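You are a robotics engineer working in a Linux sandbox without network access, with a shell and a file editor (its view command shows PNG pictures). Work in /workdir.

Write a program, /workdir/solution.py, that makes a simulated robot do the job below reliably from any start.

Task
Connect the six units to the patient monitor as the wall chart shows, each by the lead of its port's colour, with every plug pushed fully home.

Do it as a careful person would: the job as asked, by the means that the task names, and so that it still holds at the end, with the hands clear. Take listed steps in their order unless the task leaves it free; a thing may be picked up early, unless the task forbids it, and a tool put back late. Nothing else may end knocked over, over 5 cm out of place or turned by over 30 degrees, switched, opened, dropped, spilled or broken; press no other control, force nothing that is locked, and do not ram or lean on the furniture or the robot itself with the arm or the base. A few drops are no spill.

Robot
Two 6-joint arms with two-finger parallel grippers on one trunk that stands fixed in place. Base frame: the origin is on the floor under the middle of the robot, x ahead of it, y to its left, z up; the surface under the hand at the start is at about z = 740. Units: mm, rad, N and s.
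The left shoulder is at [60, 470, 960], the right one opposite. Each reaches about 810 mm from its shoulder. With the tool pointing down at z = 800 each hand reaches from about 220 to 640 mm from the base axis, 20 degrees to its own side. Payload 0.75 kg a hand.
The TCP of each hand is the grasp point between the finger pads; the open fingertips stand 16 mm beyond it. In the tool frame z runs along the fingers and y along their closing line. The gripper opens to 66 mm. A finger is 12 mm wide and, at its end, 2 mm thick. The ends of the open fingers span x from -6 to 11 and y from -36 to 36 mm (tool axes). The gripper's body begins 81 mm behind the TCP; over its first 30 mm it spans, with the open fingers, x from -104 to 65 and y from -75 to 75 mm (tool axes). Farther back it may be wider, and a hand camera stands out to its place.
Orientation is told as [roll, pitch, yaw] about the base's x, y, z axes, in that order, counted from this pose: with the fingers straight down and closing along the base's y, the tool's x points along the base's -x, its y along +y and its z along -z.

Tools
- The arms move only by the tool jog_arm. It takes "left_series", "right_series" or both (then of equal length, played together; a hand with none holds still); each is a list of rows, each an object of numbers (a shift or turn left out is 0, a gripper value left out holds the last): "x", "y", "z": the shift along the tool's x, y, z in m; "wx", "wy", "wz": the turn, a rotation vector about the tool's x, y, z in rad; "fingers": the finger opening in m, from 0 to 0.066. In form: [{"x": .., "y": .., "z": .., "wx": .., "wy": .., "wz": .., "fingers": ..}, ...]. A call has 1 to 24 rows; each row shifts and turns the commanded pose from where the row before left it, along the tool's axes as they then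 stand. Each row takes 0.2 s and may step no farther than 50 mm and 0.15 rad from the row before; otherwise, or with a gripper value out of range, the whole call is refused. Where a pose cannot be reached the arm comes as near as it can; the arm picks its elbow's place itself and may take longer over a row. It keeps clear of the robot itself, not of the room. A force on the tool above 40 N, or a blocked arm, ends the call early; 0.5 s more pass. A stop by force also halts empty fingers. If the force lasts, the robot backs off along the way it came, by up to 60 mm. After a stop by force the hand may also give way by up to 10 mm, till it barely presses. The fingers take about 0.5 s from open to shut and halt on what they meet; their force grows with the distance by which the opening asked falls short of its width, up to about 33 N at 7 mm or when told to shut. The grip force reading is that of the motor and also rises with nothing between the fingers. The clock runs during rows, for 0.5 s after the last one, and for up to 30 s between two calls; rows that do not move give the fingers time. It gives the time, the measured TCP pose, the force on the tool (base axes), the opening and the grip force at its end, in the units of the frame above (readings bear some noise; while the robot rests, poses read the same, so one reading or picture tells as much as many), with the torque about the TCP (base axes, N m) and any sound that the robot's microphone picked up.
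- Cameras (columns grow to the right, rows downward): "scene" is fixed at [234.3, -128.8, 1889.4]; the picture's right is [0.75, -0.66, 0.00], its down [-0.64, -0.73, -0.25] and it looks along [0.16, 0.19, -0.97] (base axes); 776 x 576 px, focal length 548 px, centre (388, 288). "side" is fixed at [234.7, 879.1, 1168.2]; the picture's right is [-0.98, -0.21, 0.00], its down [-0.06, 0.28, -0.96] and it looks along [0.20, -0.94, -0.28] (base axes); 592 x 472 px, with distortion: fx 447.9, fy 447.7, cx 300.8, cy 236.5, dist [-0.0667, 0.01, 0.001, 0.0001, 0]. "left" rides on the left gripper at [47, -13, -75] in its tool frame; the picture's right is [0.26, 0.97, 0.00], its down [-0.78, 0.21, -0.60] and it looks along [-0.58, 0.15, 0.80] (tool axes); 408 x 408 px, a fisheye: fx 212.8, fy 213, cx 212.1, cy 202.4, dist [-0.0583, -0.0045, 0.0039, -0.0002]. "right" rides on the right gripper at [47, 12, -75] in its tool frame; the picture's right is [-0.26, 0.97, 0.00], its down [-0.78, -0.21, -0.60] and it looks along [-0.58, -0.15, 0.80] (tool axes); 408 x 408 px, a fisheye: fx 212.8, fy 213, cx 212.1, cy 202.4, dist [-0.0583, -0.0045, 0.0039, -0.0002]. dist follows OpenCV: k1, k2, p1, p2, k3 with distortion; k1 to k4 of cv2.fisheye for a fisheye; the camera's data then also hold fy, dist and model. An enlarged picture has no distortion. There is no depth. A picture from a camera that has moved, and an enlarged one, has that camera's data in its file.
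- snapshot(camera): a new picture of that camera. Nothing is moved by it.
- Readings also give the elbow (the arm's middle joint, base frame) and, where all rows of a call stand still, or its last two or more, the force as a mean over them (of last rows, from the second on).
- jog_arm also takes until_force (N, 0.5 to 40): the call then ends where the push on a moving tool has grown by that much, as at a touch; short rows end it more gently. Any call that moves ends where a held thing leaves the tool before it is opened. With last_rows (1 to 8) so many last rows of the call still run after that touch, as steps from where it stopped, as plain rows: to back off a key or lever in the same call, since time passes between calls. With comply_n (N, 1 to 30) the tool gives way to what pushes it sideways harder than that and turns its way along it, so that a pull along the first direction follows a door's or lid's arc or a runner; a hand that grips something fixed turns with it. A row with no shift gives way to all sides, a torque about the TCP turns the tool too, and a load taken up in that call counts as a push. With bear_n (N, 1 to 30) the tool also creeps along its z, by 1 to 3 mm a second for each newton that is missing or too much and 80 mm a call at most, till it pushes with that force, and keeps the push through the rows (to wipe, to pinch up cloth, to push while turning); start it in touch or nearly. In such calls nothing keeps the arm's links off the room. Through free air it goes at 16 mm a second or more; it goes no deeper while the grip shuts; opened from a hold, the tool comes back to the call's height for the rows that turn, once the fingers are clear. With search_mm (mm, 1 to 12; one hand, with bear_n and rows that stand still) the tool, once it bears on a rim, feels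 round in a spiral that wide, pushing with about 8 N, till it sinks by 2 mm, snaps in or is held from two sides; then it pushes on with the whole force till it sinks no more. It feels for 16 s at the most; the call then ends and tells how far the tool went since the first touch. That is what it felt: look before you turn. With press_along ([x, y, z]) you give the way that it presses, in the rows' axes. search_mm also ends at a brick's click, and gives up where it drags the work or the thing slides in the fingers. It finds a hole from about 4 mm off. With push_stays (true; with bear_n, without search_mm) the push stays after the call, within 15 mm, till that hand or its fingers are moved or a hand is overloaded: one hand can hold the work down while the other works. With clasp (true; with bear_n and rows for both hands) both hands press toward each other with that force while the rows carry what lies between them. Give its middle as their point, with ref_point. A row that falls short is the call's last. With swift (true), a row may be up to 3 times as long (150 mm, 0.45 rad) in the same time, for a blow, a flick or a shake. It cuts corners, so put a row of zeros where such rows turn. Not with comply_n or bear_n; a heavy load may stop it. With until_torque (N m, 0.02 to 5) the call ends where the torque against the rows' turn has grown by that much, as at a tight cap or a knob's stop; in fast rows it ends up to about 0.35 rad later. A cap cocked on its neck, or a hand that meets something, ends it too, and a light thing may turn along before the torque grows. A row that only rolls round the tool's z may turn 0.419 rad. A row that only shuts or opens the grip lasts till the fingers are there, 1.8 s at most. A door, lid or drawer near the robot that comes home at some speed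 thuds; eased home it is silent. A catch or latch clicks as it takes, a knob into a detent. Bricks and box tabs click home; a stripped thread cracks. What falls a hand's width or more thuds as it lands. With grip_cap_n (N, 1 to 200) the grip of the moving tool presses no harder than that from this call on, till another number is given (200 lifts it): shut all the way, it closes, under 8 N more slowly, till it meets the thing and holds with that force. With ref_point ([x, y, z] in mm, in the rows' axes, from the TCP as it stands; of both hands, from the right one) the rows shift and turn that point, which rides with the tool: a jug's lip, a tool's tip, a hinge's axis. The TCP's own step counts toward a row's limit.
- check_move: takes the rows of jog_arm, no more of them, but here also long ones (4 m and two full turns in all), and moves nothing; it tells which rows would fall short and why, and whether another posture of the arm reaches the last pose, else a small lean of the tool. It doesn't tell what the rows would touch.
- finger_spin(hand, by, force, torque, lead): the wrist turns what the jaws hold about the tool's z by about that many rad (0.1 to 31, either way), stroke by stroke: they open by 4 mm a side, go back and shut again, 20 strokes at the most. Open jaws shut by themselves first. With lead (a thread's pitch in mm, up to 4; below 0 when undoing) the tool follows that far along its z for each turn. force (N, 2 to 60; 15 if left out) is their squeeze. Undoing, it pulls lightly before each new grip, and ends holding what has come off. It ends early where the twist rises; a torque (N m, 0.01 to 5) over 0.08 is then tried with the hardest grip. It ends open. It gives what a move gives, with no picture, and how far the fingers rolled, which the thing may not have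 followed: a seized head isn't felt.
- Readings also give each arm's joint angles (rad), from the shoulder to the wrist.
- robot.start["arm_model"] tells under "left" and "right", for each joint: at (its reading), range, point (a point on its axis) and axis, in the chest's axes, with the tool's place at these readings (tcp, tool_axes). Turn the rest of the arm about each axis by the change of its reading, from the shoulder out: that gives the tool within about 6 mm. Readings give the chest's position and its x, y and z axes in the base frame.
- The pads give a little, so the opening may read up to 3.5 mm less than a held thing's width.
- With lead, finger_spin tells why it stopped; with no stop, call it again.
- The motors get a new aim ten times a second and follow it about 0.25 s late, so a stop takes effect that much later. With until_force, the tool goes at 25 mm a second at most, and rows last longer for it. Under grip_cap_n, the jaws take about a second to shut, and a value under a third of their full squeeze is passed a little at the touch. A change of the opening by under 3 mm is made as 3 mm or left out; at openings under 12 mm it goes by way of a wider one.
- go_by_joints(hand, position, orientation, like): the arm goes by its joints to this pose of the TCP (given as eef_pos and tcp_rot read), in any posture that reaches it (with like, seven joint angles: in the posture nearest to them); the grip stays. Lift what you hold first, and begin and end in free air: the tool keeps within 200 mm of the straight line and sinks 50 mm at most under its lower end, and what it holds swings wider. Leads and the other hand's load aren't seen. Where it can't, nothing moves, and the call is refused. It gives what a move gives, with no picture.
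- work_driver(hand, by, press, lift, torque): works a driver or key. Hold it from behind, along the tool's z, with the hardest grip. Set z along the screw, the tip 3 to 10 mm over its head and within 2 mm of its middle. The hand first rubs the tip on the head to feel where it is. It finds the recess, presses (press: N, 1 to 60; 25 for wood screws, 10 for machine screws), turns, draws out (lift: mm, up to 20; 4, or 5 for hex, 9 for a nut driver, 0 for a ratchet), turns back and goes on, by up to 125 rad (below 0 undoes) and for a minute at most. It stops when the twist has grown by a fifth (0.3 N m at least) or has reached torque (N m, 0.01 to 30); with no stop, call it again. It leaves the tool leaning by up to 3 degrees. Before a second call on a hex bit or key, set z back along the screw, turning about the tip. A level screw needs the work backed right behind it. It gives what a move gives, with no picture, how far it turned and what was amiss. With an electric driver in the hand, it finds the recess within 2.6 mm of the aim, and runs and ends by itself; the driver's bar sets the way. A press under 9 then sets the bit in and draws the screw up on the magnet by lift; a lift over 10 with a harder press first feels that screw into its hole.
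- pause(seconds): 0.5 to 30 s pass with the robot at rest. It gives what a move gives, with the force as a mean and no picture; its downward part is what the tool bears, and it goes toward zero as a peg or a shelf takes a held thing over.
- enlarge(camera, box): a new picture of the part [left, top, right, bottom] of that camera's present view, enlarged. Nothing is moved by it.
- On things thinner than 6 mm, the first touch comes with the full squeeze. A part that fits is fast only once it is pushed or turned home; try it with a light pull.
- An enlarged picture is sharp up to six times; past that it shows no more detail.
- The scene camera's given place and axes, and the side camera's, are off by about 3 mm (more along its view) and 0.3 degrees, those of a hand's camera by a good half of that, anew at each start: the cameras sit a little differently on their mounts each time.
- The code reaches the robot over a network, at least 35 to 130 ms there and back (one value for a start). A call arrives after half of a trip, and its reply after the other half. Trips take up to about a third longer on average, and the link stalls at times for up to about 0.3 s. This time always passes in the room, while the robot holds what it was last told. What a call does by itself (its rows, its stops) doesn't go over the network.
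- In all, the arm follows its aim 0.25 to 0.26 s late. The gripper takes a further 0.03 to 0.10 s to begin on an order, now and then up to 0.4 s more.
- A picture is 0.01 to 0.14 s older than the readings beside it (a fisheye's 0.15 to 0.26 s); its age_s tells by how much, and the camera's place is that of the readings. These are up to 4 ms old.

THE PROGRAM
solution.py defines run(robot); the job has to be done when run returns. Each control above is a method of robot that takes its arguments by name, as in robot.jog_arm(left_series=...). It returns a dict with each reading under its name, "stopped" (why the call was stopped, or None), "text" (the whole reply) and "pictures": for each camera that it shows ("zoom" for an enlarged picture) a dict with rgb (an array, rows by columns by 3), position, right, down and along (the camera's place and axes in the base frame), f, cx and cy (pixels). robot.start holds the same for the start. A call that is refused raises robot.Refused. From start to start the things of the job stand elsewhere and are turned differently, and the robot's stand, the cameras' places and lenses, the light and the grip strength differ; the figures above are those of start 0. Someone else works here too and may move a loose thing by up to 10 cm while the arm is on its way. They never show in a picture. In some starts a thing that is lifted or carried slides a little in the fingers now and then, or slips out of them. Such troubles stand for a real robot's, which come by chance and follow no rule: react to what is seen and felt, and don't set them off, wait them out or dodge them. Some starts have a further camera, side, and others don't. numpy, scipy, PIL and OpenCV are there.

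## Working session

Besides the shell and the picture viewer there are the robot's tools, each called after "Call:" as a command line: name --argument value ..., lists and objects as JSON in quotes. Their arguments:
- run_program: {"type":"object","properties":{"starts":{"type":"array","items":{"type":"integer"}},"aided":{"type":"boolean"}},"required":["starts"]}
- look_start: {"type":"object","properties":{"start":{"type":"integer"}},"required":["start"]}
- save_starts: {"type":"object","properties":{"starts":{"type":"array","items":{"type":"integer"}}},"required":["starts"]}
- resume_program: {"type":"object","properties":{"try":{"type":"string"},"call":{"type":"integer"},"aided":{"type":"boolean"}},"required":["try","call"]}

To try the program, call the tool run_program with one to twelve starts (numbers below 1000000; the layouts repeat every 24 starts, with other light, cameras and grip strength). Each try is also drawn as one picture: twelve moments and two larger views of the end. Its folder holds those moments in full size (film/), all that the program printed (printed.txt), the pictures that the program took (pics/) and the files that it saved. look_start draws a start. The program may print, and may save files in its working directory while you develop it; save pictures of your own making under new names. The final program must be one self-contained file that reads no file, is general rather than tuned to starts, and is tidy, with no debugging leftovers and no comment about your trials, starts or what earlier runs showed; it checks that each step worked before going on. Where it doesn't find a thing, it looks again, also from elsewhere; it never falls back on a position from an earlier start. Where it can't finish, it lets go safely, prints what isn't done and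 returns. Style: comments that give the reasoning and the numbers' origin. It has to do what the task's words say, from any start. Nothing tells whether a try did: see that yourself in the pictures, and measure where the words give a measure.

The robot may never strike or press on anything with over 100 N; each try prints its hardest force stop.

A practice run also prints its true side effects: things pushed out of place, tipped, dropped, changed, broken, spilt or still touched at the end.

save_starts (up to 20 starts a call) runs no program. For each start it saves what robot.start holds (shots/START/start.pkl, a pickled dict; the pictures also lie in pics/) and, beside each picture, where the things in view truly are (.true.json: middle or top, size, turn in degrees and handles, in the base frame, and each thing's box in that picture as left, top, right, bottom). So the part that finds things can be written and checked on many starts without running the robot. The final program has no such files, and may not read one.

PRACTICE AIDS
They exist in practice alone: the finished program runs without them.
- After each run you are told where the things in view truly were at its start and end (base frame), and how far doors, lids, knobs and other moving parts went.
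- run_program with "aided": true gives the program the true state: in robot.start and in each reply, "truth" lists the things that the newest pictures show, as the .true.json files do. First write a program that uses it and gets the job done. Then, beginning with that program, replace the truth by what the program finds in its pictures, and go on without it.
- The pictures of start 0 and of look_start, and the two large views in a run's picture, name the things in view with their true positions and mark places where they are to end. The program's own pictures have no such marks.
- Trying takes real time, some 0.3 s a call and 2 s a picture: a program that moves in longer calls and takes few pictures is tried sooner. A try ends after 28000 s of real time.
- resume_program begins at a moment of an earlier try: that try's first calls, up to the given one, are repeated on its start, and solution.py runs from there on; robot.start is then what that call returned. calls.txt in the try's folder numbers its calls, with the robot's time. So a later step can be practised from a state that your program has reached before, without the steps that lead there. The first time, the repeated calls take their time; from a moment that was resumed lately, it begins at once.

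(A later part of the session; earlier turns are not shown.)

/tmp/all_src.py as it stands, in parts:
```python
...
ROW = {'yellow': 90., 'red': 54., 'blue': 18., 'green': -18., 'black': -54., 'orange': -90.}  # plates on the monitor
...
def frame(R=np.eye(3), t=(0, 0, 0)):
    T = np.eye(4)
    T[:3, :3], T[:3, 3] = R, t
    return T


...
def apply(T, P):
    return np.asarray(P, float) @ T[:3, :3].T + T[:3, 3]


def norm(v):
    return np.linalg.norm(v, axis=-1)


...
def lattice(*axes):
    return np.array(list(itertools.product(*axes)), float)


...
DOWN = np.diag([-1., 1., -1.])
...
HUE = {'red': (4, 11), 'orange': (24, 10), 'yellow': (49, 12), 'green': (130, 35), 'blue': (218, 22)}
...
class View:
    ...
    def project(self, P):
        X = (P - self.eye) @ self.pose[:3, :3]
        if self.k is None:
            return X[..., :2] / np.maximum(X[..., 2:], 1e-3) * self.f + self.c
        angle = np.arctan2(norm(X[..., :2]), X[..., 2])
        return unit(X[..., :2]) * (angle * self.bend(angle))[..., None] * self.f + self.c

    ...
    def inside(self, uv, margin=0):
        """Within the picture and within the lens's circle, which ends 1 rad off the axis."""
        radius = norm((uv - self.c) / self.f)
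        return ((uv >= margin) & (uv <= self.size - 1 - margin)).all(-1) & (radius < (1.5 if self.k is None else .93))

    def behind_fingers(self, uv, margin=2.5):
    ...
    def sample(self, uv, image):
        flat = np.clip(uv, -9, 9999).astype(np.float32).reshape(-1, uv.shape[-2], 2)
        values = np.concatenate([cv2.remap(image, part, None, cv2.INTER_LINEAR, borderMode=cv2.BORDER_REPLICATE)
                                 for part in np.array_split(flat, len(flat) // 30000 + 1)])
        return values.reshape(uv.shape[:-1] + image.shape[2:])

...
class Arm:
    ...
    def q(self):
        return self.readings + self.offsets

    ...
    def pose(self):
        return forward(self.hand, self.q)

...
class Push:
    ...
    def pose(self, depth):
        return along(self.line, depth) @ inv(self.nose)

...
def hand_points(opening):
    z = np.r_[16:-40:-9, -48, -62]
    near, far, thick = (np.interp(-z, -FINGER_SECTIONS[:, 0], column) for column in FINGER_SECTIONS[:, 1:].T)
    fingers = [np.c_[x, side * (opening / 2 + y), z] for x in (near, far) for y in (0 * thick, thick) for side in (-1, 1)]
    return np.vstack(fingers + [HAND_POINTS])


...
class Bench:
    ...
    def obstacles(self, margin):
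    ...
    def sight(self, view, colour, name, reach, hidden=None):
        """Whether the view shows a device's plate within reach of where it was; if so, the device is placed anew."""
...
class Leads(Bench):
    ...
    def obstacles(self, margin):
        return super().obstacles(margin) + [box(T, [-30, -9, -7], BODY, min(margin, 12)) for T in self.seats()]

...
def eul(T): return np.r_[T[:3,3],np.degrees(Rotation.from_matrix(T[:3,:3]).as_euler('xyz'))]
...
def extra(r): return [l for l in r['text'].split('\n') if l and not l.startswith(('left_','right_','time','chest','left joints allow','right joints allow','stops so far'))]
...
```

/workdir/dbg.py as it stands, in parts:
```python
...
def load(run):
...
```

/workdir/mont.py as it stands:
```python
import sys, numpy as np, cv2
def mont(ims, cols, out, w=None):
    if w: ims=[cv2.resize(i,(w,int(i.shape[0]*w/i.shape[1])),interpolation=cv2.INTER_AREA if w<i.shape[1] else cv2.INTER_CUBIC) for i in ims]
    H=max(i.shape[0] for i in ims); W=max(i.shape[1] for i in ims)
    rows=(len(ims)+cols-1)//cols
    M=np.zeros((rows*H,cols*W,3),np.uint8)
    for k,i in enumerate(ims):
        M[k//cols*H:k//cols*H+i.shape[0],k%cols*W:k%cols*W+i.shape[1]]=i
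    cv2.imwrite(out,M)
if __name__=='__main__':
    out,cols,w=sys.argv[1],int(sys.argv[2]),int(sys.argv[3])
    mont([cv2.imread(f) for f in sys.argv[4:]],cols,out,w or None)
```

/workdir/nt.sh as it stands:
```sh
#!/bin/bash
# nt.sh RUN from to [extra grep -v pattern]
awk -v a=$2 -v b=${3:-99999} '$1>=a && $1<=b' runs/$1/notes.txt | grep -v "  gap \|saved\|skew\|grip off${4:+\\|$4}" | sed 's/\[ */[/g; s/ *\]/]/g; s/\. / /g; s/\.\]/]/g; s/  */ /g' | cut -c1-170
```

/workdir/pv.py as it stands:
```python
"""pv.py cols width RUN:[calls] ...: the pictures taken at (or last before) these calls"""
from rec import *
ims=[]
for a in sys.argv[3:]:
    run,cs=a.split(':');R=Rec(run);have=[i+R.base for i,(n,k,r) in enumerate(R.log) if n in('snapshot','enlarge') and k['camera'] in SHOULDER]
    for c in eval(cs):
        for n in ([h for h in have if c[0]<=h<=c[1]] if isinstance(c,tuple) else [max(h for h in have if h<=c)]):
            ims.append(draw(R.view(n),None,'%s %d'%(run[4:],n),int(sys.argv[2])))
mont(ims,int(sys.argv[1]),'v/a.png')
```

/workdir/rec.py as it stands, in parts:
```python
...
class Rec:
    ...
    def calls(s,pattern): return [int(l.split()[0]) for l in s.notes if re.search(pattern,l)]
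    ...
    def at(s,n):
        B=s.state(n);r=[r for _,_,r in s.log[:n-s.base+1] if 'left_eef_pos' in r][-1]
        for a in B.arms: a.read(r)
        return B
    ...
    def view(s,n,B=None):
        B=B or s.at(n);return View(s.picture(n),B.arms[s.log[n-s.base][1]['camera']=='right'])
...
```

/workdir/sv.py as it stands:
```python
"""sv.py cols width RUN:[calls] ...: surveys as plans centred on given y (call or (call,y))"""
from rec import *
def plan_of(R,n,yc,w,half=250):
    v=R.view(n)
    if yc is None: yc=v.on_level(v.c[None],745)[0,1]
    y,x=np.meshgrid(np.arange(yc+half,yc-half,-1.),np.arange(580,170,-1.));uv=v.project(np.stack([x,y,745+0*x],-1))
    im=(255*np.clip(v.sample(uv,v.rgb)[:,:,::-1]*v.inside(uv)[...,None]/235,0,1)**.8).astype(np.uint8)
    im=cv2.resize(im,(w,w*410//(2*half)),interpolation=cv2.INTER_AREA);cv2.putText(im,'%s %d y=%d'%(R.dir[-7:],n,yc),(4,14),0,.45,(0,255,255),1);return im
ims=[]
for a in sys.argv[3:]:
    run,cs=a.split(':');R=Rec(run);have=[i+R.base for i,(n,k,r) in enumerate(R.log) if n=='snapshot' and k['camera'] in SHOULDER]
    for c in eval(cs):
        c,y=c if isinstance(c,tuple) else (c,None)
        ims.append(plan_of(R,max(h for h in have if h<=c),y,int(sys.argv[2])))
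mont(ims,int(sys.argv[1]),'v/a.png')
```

```bash
cd /workdir && cat src/m2_vision.py
```

```text
from m1_geom import *

# ---------------------------------------------------------------- pictures
# A finger as two convex pieces in the tool frame, y counted outward from its pad.
FINGER = (np.array([[0, 0, 15], [10, 0, 15.5], [0, 2, 15], [10, 2, 15.5], [-21, 6, -54], [20, 5.5, -37],
                    [23, 20, -38], [-15, 20, -54], [20, 7, -60]]),
          np.array([[x, y, z] for y in (6.5, 34)
                    for x, z in ((20, -37), (28, -43), (32, -54), (28, -81), (-20, -81), (-20, -56))]))
FINGER_PLANES = [ConvexHull(piece).equations for piece in FINGER]
# Hue of each lead in degrees, and how far light and camera may shift it.
HUE = {'red': (4, 11), 'orange': (24, 10), 'yellow': (49, 12), 'green': (130, 35), 'blue': (218, 22)}


def camera_pose(picture):
    axes = np.c_[picture['right'], picture['down'], picture['along']]
    return frame(Rotation.from_matrix(axes).as_matrix(), picture['position'])


class View:
    """A hand camera's picture, placed by the arm's joints and calibration rather than by the given pose."""

    def __init__(self, picture, arm):
        self.arm, self.readings, self.opening = arm, arm.readings.copy(), arm.opening
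        self.rgb = picture['rgb'].astype(np.float32)
        self.size = np.array(self.rgb.shape[1::-1])
        self.f = np.array([picture['f'], picture.get('fy', picture['f'])])
        self.c = np.array([picture['cx'], picture['cy']])
        self.k = picture['dist'] if picture.get('model') == 'fisheye' else None
        self.masks = {}
        self.place()

    def place(self):
        self.tool = forward(self.arm.hand, self.readings + self.arm.offsets)
        self.pose = self.tool @ self.arm.mount
        self.eye = self.pose[:3, 3]

    def bend(self, angle):
        return np.polyval([*self.k[::-1], 1], np.minimum(angle, 1.4) ** 2)

    def project(self, P):
        X = (P - self.eye) @ self.pose[:3, :3]
        if self.k is None:
            return X[..., :2] / np.maximum(X[..., 2:], 1e-3) * self.f + self.c
        angle = np.arctan2(norm(X[..., :2]), X[..., 2])
        return unit(X[..., :2]) * (angle * self.bend(angle))[..., None] * self.f + self.c

    def rays(self, uv):
        m = (uv - self.c) / self.f
        z = np.ones_like(m[..., :1])
        if self.k is not None:
            angle = radius = norm(m)[..., None]
            for _ in range(6):
                angle = radius / self.bend(angle)
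            m, z = unit(m) * np.sin(angle), np.cos(angle)
        return unit(np.concatenate([m, z], -1)) @ self.pose[:3, :3].T

    def on_level(self, uv, z):
        d = self.rays(uv)
        return self.eye + d * (z - self.eye[2]) / np.minimum(d[..., 2:], -1e-3)

    def inside(self, uv, margin=0):
        """Within the picture and within the lens's circle, which ends 1 rad off the axis."""
        radius = norm((uv - self.c) / self.f)
        return ((uv >= margin) & (uv <= self.size - 1 - margin)).all(-1) & (radius < (1.5 if self.k is None else .93))

    def behind_fingers(self, uv, margin=2.5):
        d = self.rays(uv) @ self.tool[:3, :3]
        hit = np.zeros(d.shape[:-1], bool)
        for side, planes in itertools.product((-1, 1), FINGER_PLANES):
            eye = self.arm.mount[:3, 3] * [1, side, 1] - [0, self.opening / 2, 0]
            rate = (d * [1, side, 1]) @ planes[:, :3].T
            t = (margin - planes[:, :3] @ eye - planes[:, 3]) / np.where(np.abs(rate) < 1e-9, 1e-9, rate)
            hit |= np.where(rate < 0, t, 0).max(-1) < np.where(rate > 0, t, 1e9).min(-1)
        return hit

    def sample(self, uv, image):
        flat = np.clip(uv, -9, 9999).astype(np.float32).reshape(-1, uv.shape[-2], 2)
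        values = np.concatenate([cv2.remap(image, part, None, cv2.INTER_LINEAR, borderMode=cv2.BORDER_REPLICATE)
                                 for part in np.array_split(flat, len(flat) // 30000 + 1)])
        return values.reshape(uv.shape[:-1] + image.shape[2:])

    def mask(self, colour):
        """How much each pixel looks like the colour, 0 to 1."""
        if colour not in self.masks:
            self.masks[colour] = likeness(self.rgb, colour)
        return self.masks[colour]

    def cover(self, P, colour):
        """How far each point is seen in a lead's colour. Black is half as bright as the table, which fills most views."""
        rgb = self.sample(self.project(P), self.rgb)
        if colour == 'black':
            return ramp(rgb.max(-1) / np.percentile(self.rgb.max(-1), 70), .5, .35) * pale(rgb)
        return likeness(rgb, colour)

    def clutter(self, P, own=None):
        """How far any lead covers each point. The own lead, which is about to move, counts less, and a point out of
        sight counts a little."""
        uv = self.project(P)
        covered = np.max([self.cover(P, colour) * (.3 if colour == own else 1) for colour in COLOURS], 0)
        return np.where(self.inside(uv) & ~self.behind_fingers(uv), covered, .05)


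def ramp(x, low, high):
    return np.clip((x - low) / (high - low), 0, 1)


def likeness(rgb, colour):
    hsv = cv2.cvtColor(np.ascontiguousarray(rgb, np.float32).reshape(-1, 1, 3), cv2.COLOR_RGB2HSV).reshape(rgb.shape)
    hue, width = HUE[colour]
    off = np.abs((hsv[..., 0] - hue + 180) % 360 - 180) / width
    saturation = hsv[..., 1] * hsv[..., 2] / (hsv[..., 2] + 12)  # grain makes dark pixels look saturated
    least = .38 if colour in ('orange', 'yellow') else .25       # the table is a pale tint of these two
    return ramp(off, 1.3, .7) * ramp(saturation, least, least + .18)


def pale(rgb):
    return ramp(np.ptp(rgb, axis=-1) / (rgb.max(-1) + 10), .35, .25)


def darker(a, b):
    return ramp(np.log((b.mean(-1) + 8) / (a.mean(-1) + 8)), 0, .45)


def dark_edge(inner, outer):
    return darker(inner, outer) * pale(outer)


def plate_edge(colour):
    if colour == 'black':  # the other plates are dark too, but their channels differ by over 0.3 of the face's white
        return lambda inner, outer: dark_edge(inner, outer) * ramp(np.ptp(inner, axis=-1) / (outer.mean(-1) + 5), .25, .16)
    return lambda inner, outer: (ramp(likeness(inner, colour) - likeness(outer, colour), 0, 1) * pale(outer)
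                                 * (outer.mean(-1) > inner.min(-1)))


def plug_edge(colour, faint=False):
    """With faint, any step in brightness counts in part: a held plug is seen against plates of its own colour and
    pads that mirror it, and a black one's glossy top is lighter than the screen."""
    def score(inner, outer):
        step = .6 * ramp(norm(np.log((inner + 20) / (outer + 20))), .05, .25) if faint else 0
        if colour == 'black':
            clear = np.maximum(darker(inner, outer), 1 - pale(outer))
            return np.maximum(clear, step) * pale(inner) * ramp(inner.mean(-1), 150, 110)
        own = likeness(inner, colour)
        return np.maximum(own - likeness(outer, colour), step * own)
    return score


# ---------------------------------------------------------------- outlines
# An outline is an array of edge points, each with its place, its direction and the way out of the thing.
def stretch(a, b, out, n):
    a, b = np.array(a, float), np.array(b, float)
    s = (np.arange(n)[:, None] + .5) / n
    return np.hstack([a + s * (b - a), np.tile(unit(b - a), (n, 1)), np.tile(out, (n, 1))])


def rectangle(y, z, width, height, corner, n=16):
    a, b = width / 2, height / 2
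    return np.vstack([stretch([0, y - a + corner, z + s * b], [0, y + a - corner, z + s * b], [0, 0, s], n)
                      for s in (-1, 1)] +
                     [stretch([0, y + s * a, z - b + corner], [0, y + s * a, z + b - corner], [0, s, 0], n)
                      for s in (-1, 1)])


def circle(middle, axis, radius, step):
    angles, across = np.arange(0, 2 * np.pi, step / radius)[:, None], unit(np.cross(axis, [.1, 1, .2]))
    out = np.cos(angles) * across + np.sin(angles) * np.cross(axis, across)
    return np.hstack([middle + radius * out, np.cross(axis, out), out])


def crosses_box(eye, P, centre, half):
    """How far along the sight lines from eye (0) through P (1) they enter a box; inf where they miss it."""
    d = P - eye
    d = np.where(np.abs(d) < 1e-9, 1e-9, d)
    a, b = (np.subtract(centre, half) - eye) / d, (np.add(centre, half) - eye) / d
    enter, leave = np.minimum(a, b).max(-1), np.maximum(a, b).min(-1)
    return np.where((enter < leave) & (leave > 0), enter, np.inf)


def body_outline(eye, grazing, rounding=2., step=.8):
    """The silhouette of a plug's body, without the edges of faces that are seen at under grazing rad."""
    parts, inner, e = [], BODY - rounding, np.eye(3)
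    for i, sj, sk, side in itertools.product(range(3), (-1, 1), (-1, 1), (-1, 1)):
        j, k = (i + 1) % 3, (i + 2) % 3
        middle = sj * inner[j] * e[j] + sk * inner[k] * e[k]
        v = (eye - middle) * (1 - e[i])
        c = min(rounding / norm(v), 1)
        n = c * unit(v) + side * np.sqrt(1 - c * c) * np.cross(e[i], unit(v))
        facing = max(sj * (eye - middle)[j], sk * (eye - middle)[k]) - rounding
        if n[j] * sj > 0 and n[k] * sk > 0 and facing > grazing * norm(eye - middle):
            parts.append(stretch(middle + rounding * n - inner[i] * e[i], middle + rounding * n + inner[i] * e[i],
                                 n, int(2 * inner[i] / step)))
    for corner in itertools.product((-1, 1), repeat=3):
        ring = circle(inner * corner, unit(eye - inner * corner), rounding, step)
        parts.append(ring[(ring[:, 6:] * corner > 0).all(1)])
    return np.vstack(parts)


def relief_outline(eye, wide=4.5, narrow=2.8):
    v = eye * [0, 1, 1]
    c = (wide + (wide - narrow) / RELIEF * (eye[0] + BODY[0])) / norm(v)
    if abs(c) >= 1:
        return np.zeros((0, 9))
    normals = [c * unit(v) + s * np.sqrt(1 - c * c) * np.cross([1, 0, 0], unit(v)) for s in (-1, 1)]
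    return np.vstack([stretch(wide * n - [BODY[0], 0, 0], narrow * n - [BODY[0] + RELIEF, 0, 0], n, 14)
                      for n in normals])


def plug_model(colour, held=False, grazing=.156):
    """Glossy faces mirror the background where they are seen at under 9 degrees, which shifts their edges.
    A held plug is seen from behind, so its cone lies before the body, and is near enough to show against it."""
    def parts(eye):
        body, relief = body_outline(eye, grazing), relief_outline(eye)
        body = body[crosses_box(eye, body[:, :3], [-22, 0, 0], [8, 3.5, 3.5]) == np.inf]
        if held:
            foot = circle([-BODY[0], 0, 0], [1, 0, 0], 4.5, .8)
            relief = np.vstack([relief[::2], foot[foot[:, 6:] @ unit(eye * [0, 1, 1]) > 0]])
        else:
            relief = relief[crosses_box(eye, relief[:, :3], [0, 0, 0], BODY + .3) == np.inf]
        return [(np.vstack([body, relief]), plug_edge(colour, held))]
    return parts


def device_model(name):
    """A unit shows its plate; the monitor six plates with round corners, and its screen above them."""
    if name == 'monitor':
        parts = [(rectangle(y, 0, *PLATE, 4.5), plate_edge(colour)) for colour, y in ROW.items()]
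        parts.append((rectangle(0, 104.2, 216, 111.8, 6, 30), dark_edge))
    else:
        parts = [(rectangle(0, 0, *PLATE, 1.5, 24), plate_edge(name))]
    return lambda eye: parts


def find_edges(view, T, outline, score, reach):
    """Looks up to reach pixels across an outline for the best edge; gives it to a fraction of a pixel."""
    P = apply(T, outline[:, :3])
    uv = view.project(P)
    tangent = unit(view.project(P + .1 * outline[:, 3:6] @ T[:3, :3].T) - uv)
    normal = tangent[:, ::-1] * [1, -1]
    normal *= np.sign(((view.project(P + .1 * outline[:, 6:] @ T[:3, :3].T) - uv) * normal).sum(1))[:, None]
    gap = 3  # pixels from an edge to where its blur has ended
    s = np.arange(-reach - gap, reach + gap + 1)
    at = uv[:, None] + s[:, None] * normal[:, None]
    rgb = sum(view.sample(at + k * tangent[:, None], view.rgb) for k in (-1.5, 0, 1.5)) / 3
    inner, outer = rgb[:, :-2 * gap], rgb[:, 2 * gap:]
    good = score(inner, outer) * view.inside(at[:, gap:-gap], gap)
    steep = norm(rgb[:, gap + 1:1 - gap] - rgb[:, gap - 1:-gap - 1]) / (norm(outer - inner) + 5)
    best = (good * np.minimum(steep, 1) * np.exp(-.5 * (s[gap:-gap] / reach) ** 2)).argmax(1)
    i = np.arange(len(outline))
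    window = rgb[i[:, None], best[:, None] + np.arange(2 * gap + 1)]
    contrast = window[:, :1] - window[:, -1:]
    covered = ((window - window[:, -1:]) * contrast).sum(-1) / ((contrast ** 2).sum(-1) + 1e-6)
    where = s[best] + np.clip(covered, -.2, 1.2).sum(1) - .5
    return uv + where[:, None] * normal, normal, (good[i, best] > .3) & (steep[i, best] > .25)


class Fit:
    """A thing's pose from its edges in one view, starting from the belief (T, cov).

    info and pull hold what the picture alone says: the cost of a nudge d is d.info.d / 2 - pull.d.
    share is the part of the edge points in sight that were found where the pose puts them.
    """

    def __init__(self, view, T, cov, model, hidden=None, held=False):
        self.view, self.pose, self.hits, self.share = view, T, 0, 0.
        self.info, self.pull = np.zeros((6, 6)), np.zeros(6)
        prior, reach, rounds = np.linalg.inv(cov), None, 0
        while rounds < 2:
            parts = [part for part in model(apply(inv(self.pose), view.eye)) if len(part[0])]
            if not parts:
                return
            P = np.vstack([outline[:, :3] for outline, _ in parts])
            uv = view.project(apply(self.pose, P))
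            seen = view.inside(uv, 3) & (held | ~view.behind_fingers(uv))
            if hidden:
                seen &= ~hidden(view, apply(self.pose, P))
            if seen.sum() < 8:
                return
            if reach is None:
                J = self.slopes(P[seen])[1]
                reach = np.clip(2 * np.median(np.sqrt(np.einsum('nai,ij,naj->n', J, cov, J))), 3, 45)
            found = [find_edges(view, self.pose, outline, score, round(reach)) for outline, score in parts]
            edges, normals, good = (np.concatenate(column) for column in zip(*found))
            good &= seen
            scale = max(.6, reach / 5)
            for _ in range(4):
                at, J = self.slopes(P[good])
                miss, J = ((at - edges[good]) * normals[good]).sum(1), np.einsum('na,nai->ni', normals[good], J)
                weights = .36 / (scale ** 2 + miss ** 2)  # a point counts as good to a pixel; far ones fade out
                self.info, self.pull = J.T * weights @ J, -J.T * weights @ miss
                step = np.linalg.solve(self.info + prior, self.pull - prior @ offset(T, self.pose))
                self.pose, self.pull = nudge(self.pose, step), self.pull - self.info @ step
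            rounds += reach <= 3
            reach = max(3, .6 * reach)
        self.hits = int((np.abs(miss) < max(1., .25 * view.f[0] / norm(view.eye - T[:3, 3]))).sum())
        self.share = self.hits / seen.sum()
        self.debug = (P, edges, normals, good, seen)  # DEV

    def slopes(self, P):
        at = [self.view.project(apply(nudge(self.pose, d), P)) for d in np.vstack([np.zeros(6), 1e-4 * np.eye(6)])]
        return at[0], np.stack([(a - at[0]) / 1e-4 for a in at[1:]], -1)

    def evidence(self):
        """info and pull, weakened by what the calibration leaves open of the camera's own place."""
        blur = np.linalg.inv(np.eye(6) + self.info @ camera_doubt(self.view, self.pose))
        return blur @ self.info, blur @ self.pull


def camera_doubt(view, T):
    """The calibrated tool pose is good to 0.5 mm and 0.12 degrees: the same doubt for a thing at T."""
    A = adjoint(inv(T) @ view.tool)
    return A @ spread(.5, .5, .5, .002, .002, .002) @ A.T


def find_row(view, height):
    """The monitor's rough pose from the row of plates, even where the camera is degrees off; or None."""
    spots = {}
    for colour in HUE:
        mask = (view.mask(colour) > .5).astype(np.uint8)
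        outlines = cv2.findContours(mask, cv2.RETR_EXTERNAL, cv2.CHAIN_APPROX_SIMPLE)[0]
        cv2.drawContours(mask, [o for o in outlines if cv2.contourArea(o) > .6 * cv2.contourArea(cv2.convexHull(o))],
                         -1, 1, -1)
        count, _, stats, centres = cv2.connectedComponentsWithStats(cv2.erode(mask, np.ones((4, 4))))
        if count > 1:
            spots[colour] = view.on_level(centres[1:][np.argsort(-stats[1:, 4])[:12]], height)
    best, pose = 3., None  # four plates in line are needed
    for a, b in itertools.combinations(spots, 2):
        for p, q in itertools.product(spots[a], spots[b]):
            step = (p - q) / (ROW[a] - ROW[b])
            scale = norm(step)
            if .6 < scale < 1.6 and step[1] > .6 * scale:
                centre = p - ROW[a] * step
                score = sum(max(0, 1 - (norm(spots[c] - centre - ROW[c] * step).min() / (10 * scale)) ** 2)
                            for c in spots)
                if score > best:
                    best, pose = score, upright(view.eye + (centre - view.eye) / scale, np.arctan2(-step[0], step[1]))
    return pose


def find_plate(view, T, colour, xs, ys):
    """A unit's rough pose: the place on a level grid in the frame T that looks most like its plate; or None."""
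    places = np.stack(np.meshgrid(xs, ys, [0]), -1).reshape(-1, 3)
    uv = view.project(apply(T, places))
    places = places[view.inside(uv, 10) & ~view.behind_fingers(uv, 0)]
    if not len(places):
        return None
    outline = rectangle(0, 0, *PLATE, 1.5, 3)
    inner, outer = (view.sample(view.project(apply(T, places[:, None] + outline[:, :3] + step * outline[:, 6:])),
                                view.rgb) for step in (-4, 4))
    score = plate_edge(colour)(inner, outer).mean(1)
    return along(T, *places[score.argmax()]) if score.max() > .4 else None


# Shapes as seen from above: where the colour has to be, zones where it has to lack, the room that one find takes up,
# and how many finds are wanted. A plug's colour fills its body and cone, and lacks at its tip, at its sides and beside
# the cone.
PLUG_SHAPE = (np.vstack([lattice((-9, -3, 3, 9), (-4, 4)), [[-19, 0], [-25, 0]]]),
              [lattice([25], (-6, 0, 6)), lattice((-28, -22), (-12, 12))] + [lattice((-8, 0, 8), [y]) for y in (-18, 18)],
              [30, 14, 1], 5)
CABLE_SHAPE = lattice(np.r_[-12:13:4], [0]), [lattice((-9, 0, 9), [y]) for y in (-7.5, 7.5)], [12, 6, 1], 40


def find_shapes(view, shape, colour, middle, half, hidden):
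    """Rough poses of a shape in a level square round a point, likeliest first."""
    inner, bare, room, count = shape
    cells = np.arange(-half, half, 1.5)
    P = middle + np.stack(np.meshgrid(cells, cells, [0], indexing='ij'), -1).reshape(len(cells), -1, 3)
    uv = view.project(P)
    rgb, seen = view.sample(uv, view.rgb), view.inside(uv)
    seen[seen] = ~view.behind_fingers(uv[seen], 1) & ~hidden(view, P[seen])
    if colour == 'black':
        # Colourless and, where it is glossy, still a third darker than the brightest surface within 45 mm (the table).
        table = cv2.dilate(cv2.erode(rgb.max(-1), np.ones((11, 11))), np.ones((71, 71))) + 5
        mask = ramp(rgb.max(-1) / table, .75, .5) * ramp(np.ptp(rgb, axis=-1) / table, .16, .1)
    else:
        mask = likeness(rgb, colour)
    # Shadows, edges and the floor are dark as well, so a black plug must be seen to have the table all round it.
    filled, covered = (cv2.blur(np.float32(np.where(seen, mask, unseen)), (3, 3)) for unseen in (0, colour == 'black'))
    headings, scores = np.radians(np.r_[0:360:10]), []
    for heading in headings:
        def mean(image, zone):
            steps = np.round(zone @ turn([0, 0, heading])[:2, :2].T / 1.5).astype(int)
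            return sum(np.roll(image, -step, (0, 1)) for step in steps) / len(zone)
        around = [mean(covered, zone) for zone in bare]
        scores.append(mean(filled, inner) - np.mean(around, 0) - .3 * np.max(around, 0) * (colour == 'black'))
    best, guesses = np.max(scores, 0) * (np.abs(P - middle).max(-1) < half - 15), []
    while best.max() > .5 and len(guesses) < count:
        i, j = np.unravel_index(best.argmax(), best.shape)
        guesses.append(upright(P[i, j], headings[np.argmax([score[i, j] for score in scores])]))
        best[(np.abs(apply(inv(guesses[-1]), P)) < room).all(-1)] = 0
    return guesses


def match_plug(view, model, poses, shifts, tolerance):
    """Tries a plug's whole silhouette in each pose with each shift; gives the best poses first.

    An edge counts within tolerance mm. How well each place shows one is tabled for 16 directions beforehand.
    """
    middle, score = poses[0][:3, 3], model(view.eye)[0][1]
    gap = max(2., tolerance * view.f[0] / norm(view.eye - middle))
    count = int(2 * (norm(shifts).max() + 30) / tolerance)
    grid = view.project(middle) + gap / 2 * np.stack(np.meshgrid(*[np.arange(-count, count + 1)] * 2), -1)
    smooth, angles = cv2.GaussianBlur(view.rgb, None, gap / 4), np.arange(16) * np.pi / 8
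    table = np.array([score(view.sample(grid - step, smooth), view.sample(grid + step, smooth))
                      for step in gap * np.c_[np.cos(angles), np.sin(angles)]], np.float32)
    centres = np.float32((view.project(middle + shifts) - grid[0, 0]) * 2 / gap + .5)
    scales = np.float32(norm(view.eye - middle) / norm(view.eye - middle - shifts))
    ranked = []
    for T in poses:
        outline = model(apply(inv(T), view.eye))[0][0][::2]
        uv, ahead, out = (view.project(apply(T, outline[:, :3] + d)) for d in (0, outline[:, 3:6], outline[:, 6:]))
        normal = (ahead - uv)[:, ::-1] * [1, -1]
        normal *= np.sign((normal * (out - uv)).sum(1))[:, None]
        cells = centres[:, None] + scales[:, None, None] * np.float32((uv - view.project(middle)) * 2 / gap)
        u, v = np.clip(cells, 0, 2 * count).astype(int).transpose(2, 0, 1)
        direction = np.round(np.arctan2(normal[:, 1], normal[:, 0]) * 8 / np.pi).astype(int)
        scores = (table[direction, v, u] - .3) @ norm(normal)  # long edges count more, missing ones against
        ranked.append((scores.max(), shifted(T, shifts[scores.argmax()])))
    return [T for _, T in sorted(ranked, key=lambda pair: -pair[0])]


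def fit_loose(view, colour, guess, hidden):
    """A loose plug near a guess. Most lie flat, but a twisted cable rolls its plug, and may hold it in the air."""
    doubt = spread(2.5, 2.5, 1.5, .05, .05, .1)
    fit = Fit(view, guess, doubt, plug_model(colour), hidden)
    if fit.share > .93:
        return fit
    poses = [frame(Rotation.from_euler('xyz', angles + [0, 0, yaw_of(guess)]).as_matrix(), guess[:3, 3])
             for angles in np.radians(lattice(range(-75, 91, 15), range(-20, 21, 10), range(-21, 22, 7)))]
    sight = view.eye - guess[:3, 3]
    shifts = lattice(np.r_[-9:10:1.5], np.r_[-9:10:1.5], (-4, 5, 14)) @ [*view.pose[:3, :2].T, sight / sight[2]]
    fits = [Fit(view, T, spread(1.5, 1.5, 3, .1, .1, .06), plug_model(colour), hidden)
            for T in match_plug(view, plug_model(colour, grazing=-1), poses, shifts, 1.3)[:6]]
    # A cable that passes its tip can make a plug look the other way round.
    flat = [fit, Fit(view, fit.pose @ upright([0, 0, 0], np.pi), doubt, plug_model(colour), hidden)]
    return max(flat + fits, key=lambda other: other.share + .06 * (other in flat))


def fit_held(view, colour, held):
    """A held plug: it may have slid along the pads, and the cable's pull pitches it between them."""
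    T, pads = view.tool @ held, view.tool[:3, 1]
    poses = [frame(turn(angle * pads) @ T[:3, :3], T[:3, 3]) for angle in np.radians(np.r_[-60:61:2])]
    shifts = lattice(np.r_[-12:13:1.5], (-.5, 0, .5), np.r_[-9:9.1:.5]) @ [T[:3, 0], pads, np.cross(T[:3, 0], pads)]
    fits = [Fit(view, T, spread(1.5, .5, .7, .025, .035, .01), plug_model(colour, True), held=True)
            for T in match_plug(view, plug_model(colour, True, -1), poses, shifts, .5)[:3]]
    return max(fits, key=lambda fit: fit.hits)


def fit_seated(view, colour, seat):
    """A plug in its port, anywhere between home and nearly out."""
    shifts = lattice(np.r_[2:-TIP[colour]:-.5], (-.7, 0, .7), [0]) @ seat[:3, :3].T
    poses = [rolled(seat, angle) for angle in np.radians(np.r_[-90:90:10] if colour in ROUND else [0])]
    return Fit(view, match_plug(view, plug_model(colour, True, -1), poses, shifts, 1.)[0],
               spread(1.5, .5, .1, .05, .005, .01), plug_model(colour, True))
```

```bash
cd /workdir && export OMP_NUM_THREADS=1; cat > t26.py <<'E'
from rec import *
def hs(c): h=cv2.cvtColor(np.float32(c).reshape(1,1,3),cv2.COLOR_RGB2HSV).ravel();return '%3d/%2d'%((h[0]+30)%360-30,100*h[1])
for s in (0,1,2,3,4,5,8,10):
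    R=Rec('036_start%d'%s)
    for h in ('left','right'):
        W=[];C=[]
        for n in R.calls(r'^\d+ %s \['%h)[2:]:
            B=R.at(n);v=R.view(n,B);M=B.devices['monitor']
            def med(P):
                uv=v.project(apply(M,P));ok=v.inside(uv)&~v.behind_fingers(uv)
                return np.median(v.sample(uv,v.rgb)[ok],0) if ok.sum()>3 else np.full(3,np.nan)
            W.append(med(lattice([0],np.r_[-110:111:4],np.r_[18:45:4])))
            C.append([med(lattice([0],ROW[c]+np.r_[-10:11:2],(-9,9))) for c in HUE]+[med(lattice(np.r_[-90:-20:10],np.r_[-100:100:10],[-40]))])
        w=np.nanmedian(W,0);c=np.nanmedian(C,0)
        print('%2d'%s,h[0],w.round().astype(int),(w/w[1]).round(2)[[0,2]],*[hs(k) for k in c],'|',*[hs(k/w) for k in c])
R=Rec('036_start2');print([(n,extra(R.log[n][2])) for n in range(372,380) if 'heard' in R.log[n][2]['text']])
E
python3 t26.py 2>/dev/null
```

```text
 0 l [161 155 136] [1.04 0.88]   7/75  23/78  45/82 109/50 222/51  33/27 |   5/70  22/74  46/79 120/43 224/59  22/14
 0 r [135 130 115] [1.04 0.89]   8/74  23/81  43/78 102/53 220/51  31/27 |   6/70  23/77  45/75 110/47 223/58  21/15
 1 l [146 142 136] [1.03 0.96]   6/72  23/80  45/78 117/49 220/59  33/21 |   5/70  23/79  46/76 121/48 221/62  32/16
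 1 r [180 175 170] [1.03 0.97]   5/68  23/79  45/75 114/45 221/55  29/20 |   5/66  23/78  47/74 118/43 221/57  30/16
 2 l [160 134 111] [1.2  0.83]   7/79  19/82  37/84  95/54 224/40  26/38 |   5/69  22/75  45/77 117/45 222/58  30/11
 2 r [147 144 137] [1.02 0.95]   6/72  22/77  43/79 116/47 221/56  34/21 |   5/70  22/75  44/77 121/46 221/59  33/15
 3 l [146 133 119] [1.1  0.89]   6/75  22/81  40/80 116/53 221/59  30/29 |   5/69  23/77  45/76 127/54 222/66  32/13
 3 r [169 161 151] [1.05 0.94]   5/76  22/82  44/81 116/54 220/61  28/31 |   4/73  23/80  46/79 122/53 221/65  28/22
 4 l [132 126 115] [1.05 0.92]   6/74  22/78  42/80 115/50 224/56  36/22 |   4/70  23/75  44/78 123/48 225/61  35/11
 4 r [156 149 138] [1.05 0.92]   6/71  22/78  42/78 110/48 221/50  34/24 |   5/67  23/75  44/75 119/43 222/56  33/14
 5 l [129 121 116] [1.07 0.96]   5/69  20/75  43/75 112/48 223/55  25/20 |   5/65  22/72  47/73 119/46 222/59  31/11
 5 r [133 135 139] [0.99 1.03]   4/63  20/73  46/71 124/43 222/58  29/12 |   4/64  20/74  46/72 120/43 221/56  32/15
 8 l [154 141 124] [1.09 0.88]   8/74  22/77  41/79 103/49 225/43  31/30 |   6/68  23/71  45/74 118/42 224/54  29/13
 8 r [133 119 104] [1.12 0.88]   6/74  20/80  40/81 100/50 225/44  27/32 |   4/67  22/74  46/76 116/43 224/56  27/14
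10 l [138 143 136] [0.97 0.95]   6/69  24/75  49/76 115/50 219/58  41/17 |   5/69  23/75  46/76 115/47 222/59  27/15
10 r [162 154 143] [1.05 0.93]   7/72  21/80  44/79 113/50 220/56  32/26 |   6/68  22/77  47/76 121/48 221/61  32/16
[]
```

```bash
cd /workdir && cat > t27.py <<'E'
import re,sys,glob,numpy as np
for d in sorted(glob.glob('runs/%s*'%sys.argv[1]),key=lambda d:int(d.split('start')[1])):
    out=[];last=None
    for l in open(d+'/notes.txt'):
        m=re.match(r'\d+\s+push (\S+) (\S+) \[(.*?)\] \[(.*?)\]',l)
        if m: last=m
        m=re.match(r'(\d+) (HOME|STUCK|MISSED|AGAIN) (\w+) ?(\w*)',l)
        if m: out.append('%s%s%s/%d'%(m[3][0]+m[3][-1],'M' if m[4]=='monitor' else 'U',last[2],np.linalg.norm(np.array(last[4].split(),float)))+('' if m[2]=='HOME' else '<%s %s %s>'%(m[2],m[1],last[3].split()[0])))
    print(d.split('start')[1],*out)
E
python3 t27.py 036; grep -h "CHECK" runs/036_start{1,2}/notes.txt | sed 's/\[ */[/g; s/  */ /g' | cut -c1-90
```

```text
0 oeU17/19 oeM17/27 ywM17/26
1 oeM20/40<STUCK 208 30.1> oeU20/22 ywM20/27 ywU20/23 beM17/19 beU20/26 rdM17/22 rdU20/24 bkM23/27 bkU17/19 gnM12/20 gnU7/20
2 oeM7/24 oeU29/29 ywM23/32 ywU29/34<STUCK 374 21.2> beM7/10<MISSED 410 1.> beM17/29 beU12/14 rdU17/23 rdM20/30 bkM26/34<STUCK 627 7.2> heU29/26<AGAIN 649 8.8> bkU23/21 gnM20/24 gnU26/39<STUCK 769 12.8> heU20/31<AGAIN 786 15.>
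3 oeM17/27 oeU29/39<STUCK 255 28.6> ywM26/36<STUCK 320 28.4> heU20/22<AGAIN 338 31.4> ywU20/20 beM20/23 beU17/22 rdM17/23 rdU12/19 bkM17/18 bkU17/23 gnM17/22 gnU12/16 skU29/32<AGAIN 748 27.3> skU29/34<AGAIN 769 27.2> skU29/28<AGAIN 811 27.1>
4 oeM26/33
5 oeM23/30 oeU17/23 ywM17/25 ywU20/24 beM17/23 beU17/24 rdM20/22 rdU23/34 bkM23/26 bkU17/20 gnM17/25 gnU17/20
8 oeM23/32<STUCK 151 21.2> heU23/27<AGAIN 173 27.9> oeU23/35<STUCK 224 37.7> ywM20/25 ywU29/34 beM23/26 beU17/23 rdM17/22 rdU23/26
10 oeM17/17 oeU17/18 ywM17/28 ywU26/34 beM17/18 beU17/27 rdM12/18 rdU20/21 bkM20/26 bkU17/22 gnM17/18 gnU20/23
213 CHECK orange monitor 105 0.92 [-1.6 -0.4 -0. -0. -0.1 0.3] 1.00
673 CHECK black black 80 0.70 [-1.2 0.4 -0. 1. -0.1 -0.8] 0.73
675 CHECK green green 94 0.82 [0.2 0.6 -0. -0.5 0.2 -1. ] 1.00
677 CHECK orange orange 142 0.95 [-0.1 0.1 -0. -0.8 -0. 0.2] 1.00
679 CHECK orange monitor 106 0.95 [-1.6 0.2 -0. -0.1 -0.2 0. ] 0.94
681 CHECK black monitor 89 0.78 [-0. -0.2 -0. -1.2 -0. -0. ] 0.59
683 CHECK green monitor 102 0.90 [-0.1 -0.3 -0. -0.4 -0. 0.1] 1.00
685 CHECK blue monitor 105 0.91 [-0.2 0.5 -0. 2.4 -0. -0.9] 1.00
687 CHECK red monitor 106 0.93 [-0.1 0.4 -0. 0.2 -0. -0.4] 1.00
691 CHECK yellow monitor 99 0.87 [-0.2 0.1 -0. -0.3 -0. 0.1] 1.00
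693 CHECK yellow yellow 98 0.85 [-1.1 -0.4 -0. 0.7 0. 0.3] 1.00
695 CHECK blue blue 87 0.75 [-0. -0.4 -0. -0.5 0.3 0.9] 1.00
697 CHECK red red 94 0.83 [0.2 -0. -0. 0. 0.3 0. ] 1.00
632 CHECK black monitor 87 0.77 [-4.7 0.2 -0. 1.1 -0.1 -0.2] 0.77
634 CHECK black monitor 121 0.79 [-4.6 0.1 -0. 0.6 -0.1 -0.2] 0.61
654 CHECK black monitor 118 0.75 [-0.1 -0.7 -0. -0.7 -0. 0.8] 0.60
774 CHECK green green 88 0.77 [-3.7 1.5 -0. 1.9 0.1 -1.9] 1.00
776 CHECK green green 107 0.69 [-3.7 1.4 -0. -1.2 0.1 -2.4] 1.00
791 CHECK green green 123 0.78 [0.1 0.9 -0.1 0.4 0.3 -1.1] 1.00
793 CHECK black black 68 0.59 [-1.1 1.3 -0. 2.8 -0. -1. ] 0.95
795 CHECK green green 125 0.80 [0.1 1. -0.1 1.5 0.3 -1.1] 1.00
797 CHECK orange orange 130 0.83 [-0.8 0.6 -0. 1. 0. 0.1] 1.00
799 CHECK orange monitor 145 0.92 [-0.3 0.6 -0.1 -0.8 -0. -0.3] 1.00
801 CHECK black monitor 105 0.67 [-0.8 0.2 -0. 0.2 -0.1 -0.7] 0.23
803 CHECK green monitor 98 0.86 [-0.2 -0.3 -0. -0.3 0.1 1.1] 1.00
805 CHECK blue monitor 141 0.90 [-0.2 0.5 -0.1 0.9 -0. -0.7] 1.00
807 CHECK red monitor 134 0.85 [-1. -0. -0. -0. -0.1 0. ] 1.00
809 CHECK yellow monitor 148 0.94 [-0.3 -0.5 -0. -1.8 0. 0.4] 1.00
821 CHECK blue blue 93 0.82 [-0.5 -0.7 -0. -1. 0. 1.5] 1.00
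823 CHECK red red 102 0.88 [-0.1 -0.1 -0. -0.5 -0. 0.3] 1.00
```

```bash
cd /workdir && export OMP_NUM_THREADS=1; cat > near.py <<'E'
"""near.py RUN:[calls]: nearest obstacles"""
from rec import *
for a in sys.argv[1:]:
    run,ns=a.split(':');R=Rec(run)
    for n in eval(ns):
        B=R.at(n);name,k,r=R.log[n-R.base]
        h=k.get('hand') or k.get('camera') or list(k)[0].split('_')[0];a=B.arms[h=='right']
        P=hand_points(a.opening);W=apply(a.pose,P);out=[]
        names=['stand','table','mon','wall']+list(B.colours)+['seat']*12
        for nm,(into,half,m) in zip(names,B.obstacles(0)):
            b=np.abs(apply(into,W))-half;d=norm(np.maximum(b,0))+np.minimum(b.max(-1),0)
            if d.min()<30: out.append('%s %.0f@%s'%(nm,d.min(),P[d.argmin()].round().astype(int).tolist()))
        print(run[4:],n,name[:5],h[0],'q',a.q.round(2),eul(a.pose@frame(DOWN,[0,0,0])).round(),'F',a.force.round(),out)
E
python3 near.py "036_start8:[575,597,151,224]" "036_start1:[207,483,506]" "036_start3:[320]" "036_start2:[627,769]"; ./nt.sh 036_start8 205 245 "  fit\|push 4 2" | cut -c1-120; python3 sv.py 2 600 "036_start8:[(112,-180),(583,-180)]"
```

```text
start8 575 jog_a r q [ 0.71  1.    1.05 -0.6   1.44  2.39] [ 510. -230.  776.    8.  -38.  -88.] F [4. 5. 2.] ['table 20@[10, -13, 16]', 'green 4@[-27, 40, -48]']
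start8 597 jog_a r q [ 0.72  1.01  1.04 -0.63  1.45  2.38] [ 511. -228.  778.    9.  -39.  -87.] F [6. 6. 2.] ['table 22@[10, -13, 16]', 'green 3@[-27, 40, -48]']
start8 151 go_by l q [-1.    1.09  0.88  0.91  0.77 -1.75] [513. -32. 791. -21. -44.  20.] F [-5.  6.  4.] ['mon 10@[0, 10, 16]']
start8 224 go_by r q [ 0.8   0.74  1.6  -1.3   0.5   1.8 ] [ 525. -127.  792.   -0.  -45.    6.] F [-3. -3.  2.] ['orange -3@[0, -10, 16]']
start1 207 go_by l q [-1.06  1.18  0.65  0.69  0.97 -1.25] [476. -61. 792.  -0. -41.  -7.] F [-31.  26.   2.] ['mon -0@[-102, -25, -94]']
start1 483 go_by r q [ 0.89  0.7   1.8   2.1  -0.98 -0.76] [ 433. -235.  770.    2.  -46.  -43.] F [ 6.  4. 27.] ['table 16@[10, -13, 16]', 'orange 26@[-20, 79, -75]', 'green 14@[0, 13, 16]', 'seat 20@[30, 40, -48]']
start1 506 go_by r q [ 0.93  0.78  1.64  2.19 -1.07 -0.83] [ 438. -201.  769.    2.  -46.  -44.] F [-1. -3. 20.] ['table 15@[10, -13, 16]', 'orange 20@[-3, 17, 7]', 'green 18@[0, 11, 16]', 'seat 1@[21, 33, -29]']
start3 320 go_by l q [-0.84  0.77  1.54  1.24  0.54 -1.76] [516. 103. 793.   0. -45.  -6.] F [-4.  2.  5.] ['mon 1@[0, -10, 16]']
start2 627 go_by r q [ 0.88  0.76  1.47 -0.85  0.56  1.39] [490. -79. 791.  -0. -37.   8.] F [-2. -2.  3.] ['mon 0@[-102, 25, -94]', 'seat 7@[15, -22, -11]']
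start2 769 go_by r q [ 0.36  0.56  1.79 -0.29  0.39  0.49] [ 539. -312.  792.   -1.  -25.    7.] F [-2. -0.  6.] ['orange 22@[-20, 79, -75]', 'black 28@[-27, -37, -48]', 'green 8@[0, 10, 16]']
217 push 1.5 7 [27.3 2 -0.4 0 -0.1 -0.1] [-17 -6 7] 1.00 16.9
218 push 1.5 12 [28.3 1.1 -0.5 0.1 -0 -0.2] [-19 -6 4] 1.00 16.9
219 push 1.5 17 [29.3 -0.7 -0.6 -0 -0 -0.1] [-27 -8 7] 1.00 16.9
220 push 0.5 20 [30.2 -0.8 -0.4 -0.2 0.1 -0.1] [-26 -6 6] 1.00 16.9
221 push 1.5 23 [33.8 -0.7 0.1 -0.4 -0.2 0.2] [-25 -5 1] 1.00 16.9
222 push 1.5 23 [36.7 -0.6 0 -0.3 -0.2 0.3] [-27 -6 2] 1.00 16.9
223 push 1.5 23 [37.7 -0.7 -0.4 -0 -0 -0] [-33 -10 6] 1.00 16.9
224 STUCK orange orange [38.1 -1.1 -0.6] roll 0
229 port orange 40 0.55 [1.97 -1.29 0.13 -0.01 0 1.77]
229 port orange 42 0.58 [0.39 -1.37 0.53 -0.02 0.01 7.06]
231 port orange 45 0.71 [-0.46 91.96 -0.4 -0.01 -0.01 -1.46]
231 CHECK orange orange 114 0.74 [0.3 -0.5 -0 -13.1 0.1 0.8] 1.00
234 ROUND yellow monitor [347 -10 740 -5 -3 126] left [0 0 -12 2] [451 151 66] pivot
239 standoff 104 0.98 [0.9 0.7 6 4.2 3 0.6] [346 -10 746 -1 -0 126]
239 beside 0.16
241 near 102 0.98 [-0.1 0.3 0.6 0.1 -0.5 0] [345.6 -10.6 746.5 -0.6 -0.5 126.4]
242 TROUBLE something lies under the fingers
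```

View /workdir/v/a.png

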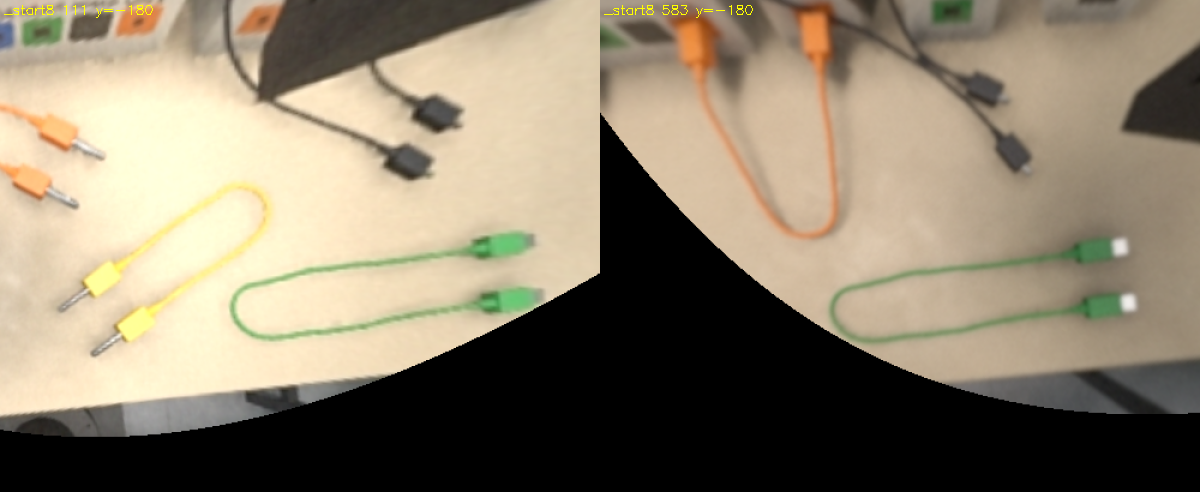

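```bash
cd /workdir && export OMP_NUM_THREADS=1
python3 - <<'E'
import json,glob,numpy as np,cv2,pickle
from mont import mont
ims=[]
for s in range(24):
    for t in {t['name']:t for f in glob.glob(f'shots/{s}/pics/*.true.json') for t in json.load(open(f))['things']}.values():
        if t['name'].endswith('lead') and t['top_z']>756: print(s,t['name'],t['top_z'],np.array(t['corners']).astype(int).tolist())
for s,c in ((3,(500,170,770)),(6,(480,-400,780)),(8,(540,-150,780)),(13,(560,-380,780)),(15,(560,450,780)),(17,(470,-500,780)),(18,(470,200,780)),(7,(480,200,770))):
    ps=pickle.load(open(f'shots/{s}/start.pkl','rb'))['pictures']
    for cam in ('side',):
        if cam not in ps: cam='scene'
        p=ps[cam];P=np.array(c)-p['position'];z=P@p['along'];u=P@p['right']/z*p['f']+p['cx'];v=P@p['down']/z*p['f']+p['cy'];r=int(150/z*p['f'])
        im=cv2.resize(cv2.getRectSubPix(np.array(p['rgb'])[:,:,::-1].copy(),(2*r,2*r),(float(u),float(v))),(330,330),interpolation=cv2.INTER_CUBIC);cv2.putText(im,'%d %s'%(s,cam),(4,18),0,.6,(255,255,0),2);ims.append(im)
mont(ims,4,'v/b.png')
E
python3 pv.py 4 330 "036_start8:[(100,108),203,229]"
```

```text
3 blue lead 769.0 [[418, 245, 747], [425, 122, 745], [522, 140, 769], [529, 232, 742]]
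6 green lead 861.0 [[367, -352, 747], [409, -372, 747], [463, -254, 858], [438, -230, 821]]
8 black lead 856.0 [[450, -240, 747], [490, -263, 747], [536, -92, 849], [520, -77, 814]]
9 blue lead 808.0 [[326, 113, 784], [374, 75, 772], [358, 216, 747], [312, 216, 747]]
13 green lead 867.0 [[495, -421, 747], [536, -441, 747], [581, -345, 867], [556, -310, 828]]
15 red lead 873.0 [[528, 501, 747], [574, 351, 823], [574, 351, 828], [570, 520, 747]]
17 green lead 861.0 [[367, -562, 747], [404, -589, 747], [466, -495, 861], [451, -461, 821]]
18 orange lead 820.0 [[417, 173, 747], [459, 154, 747], [490, 197, 776], [428, 230, 784]]
23 red lead 761.0 [[314, 533, 747], [382, 335, 744], [427, 351, 742], [359, 543, 747]]
```

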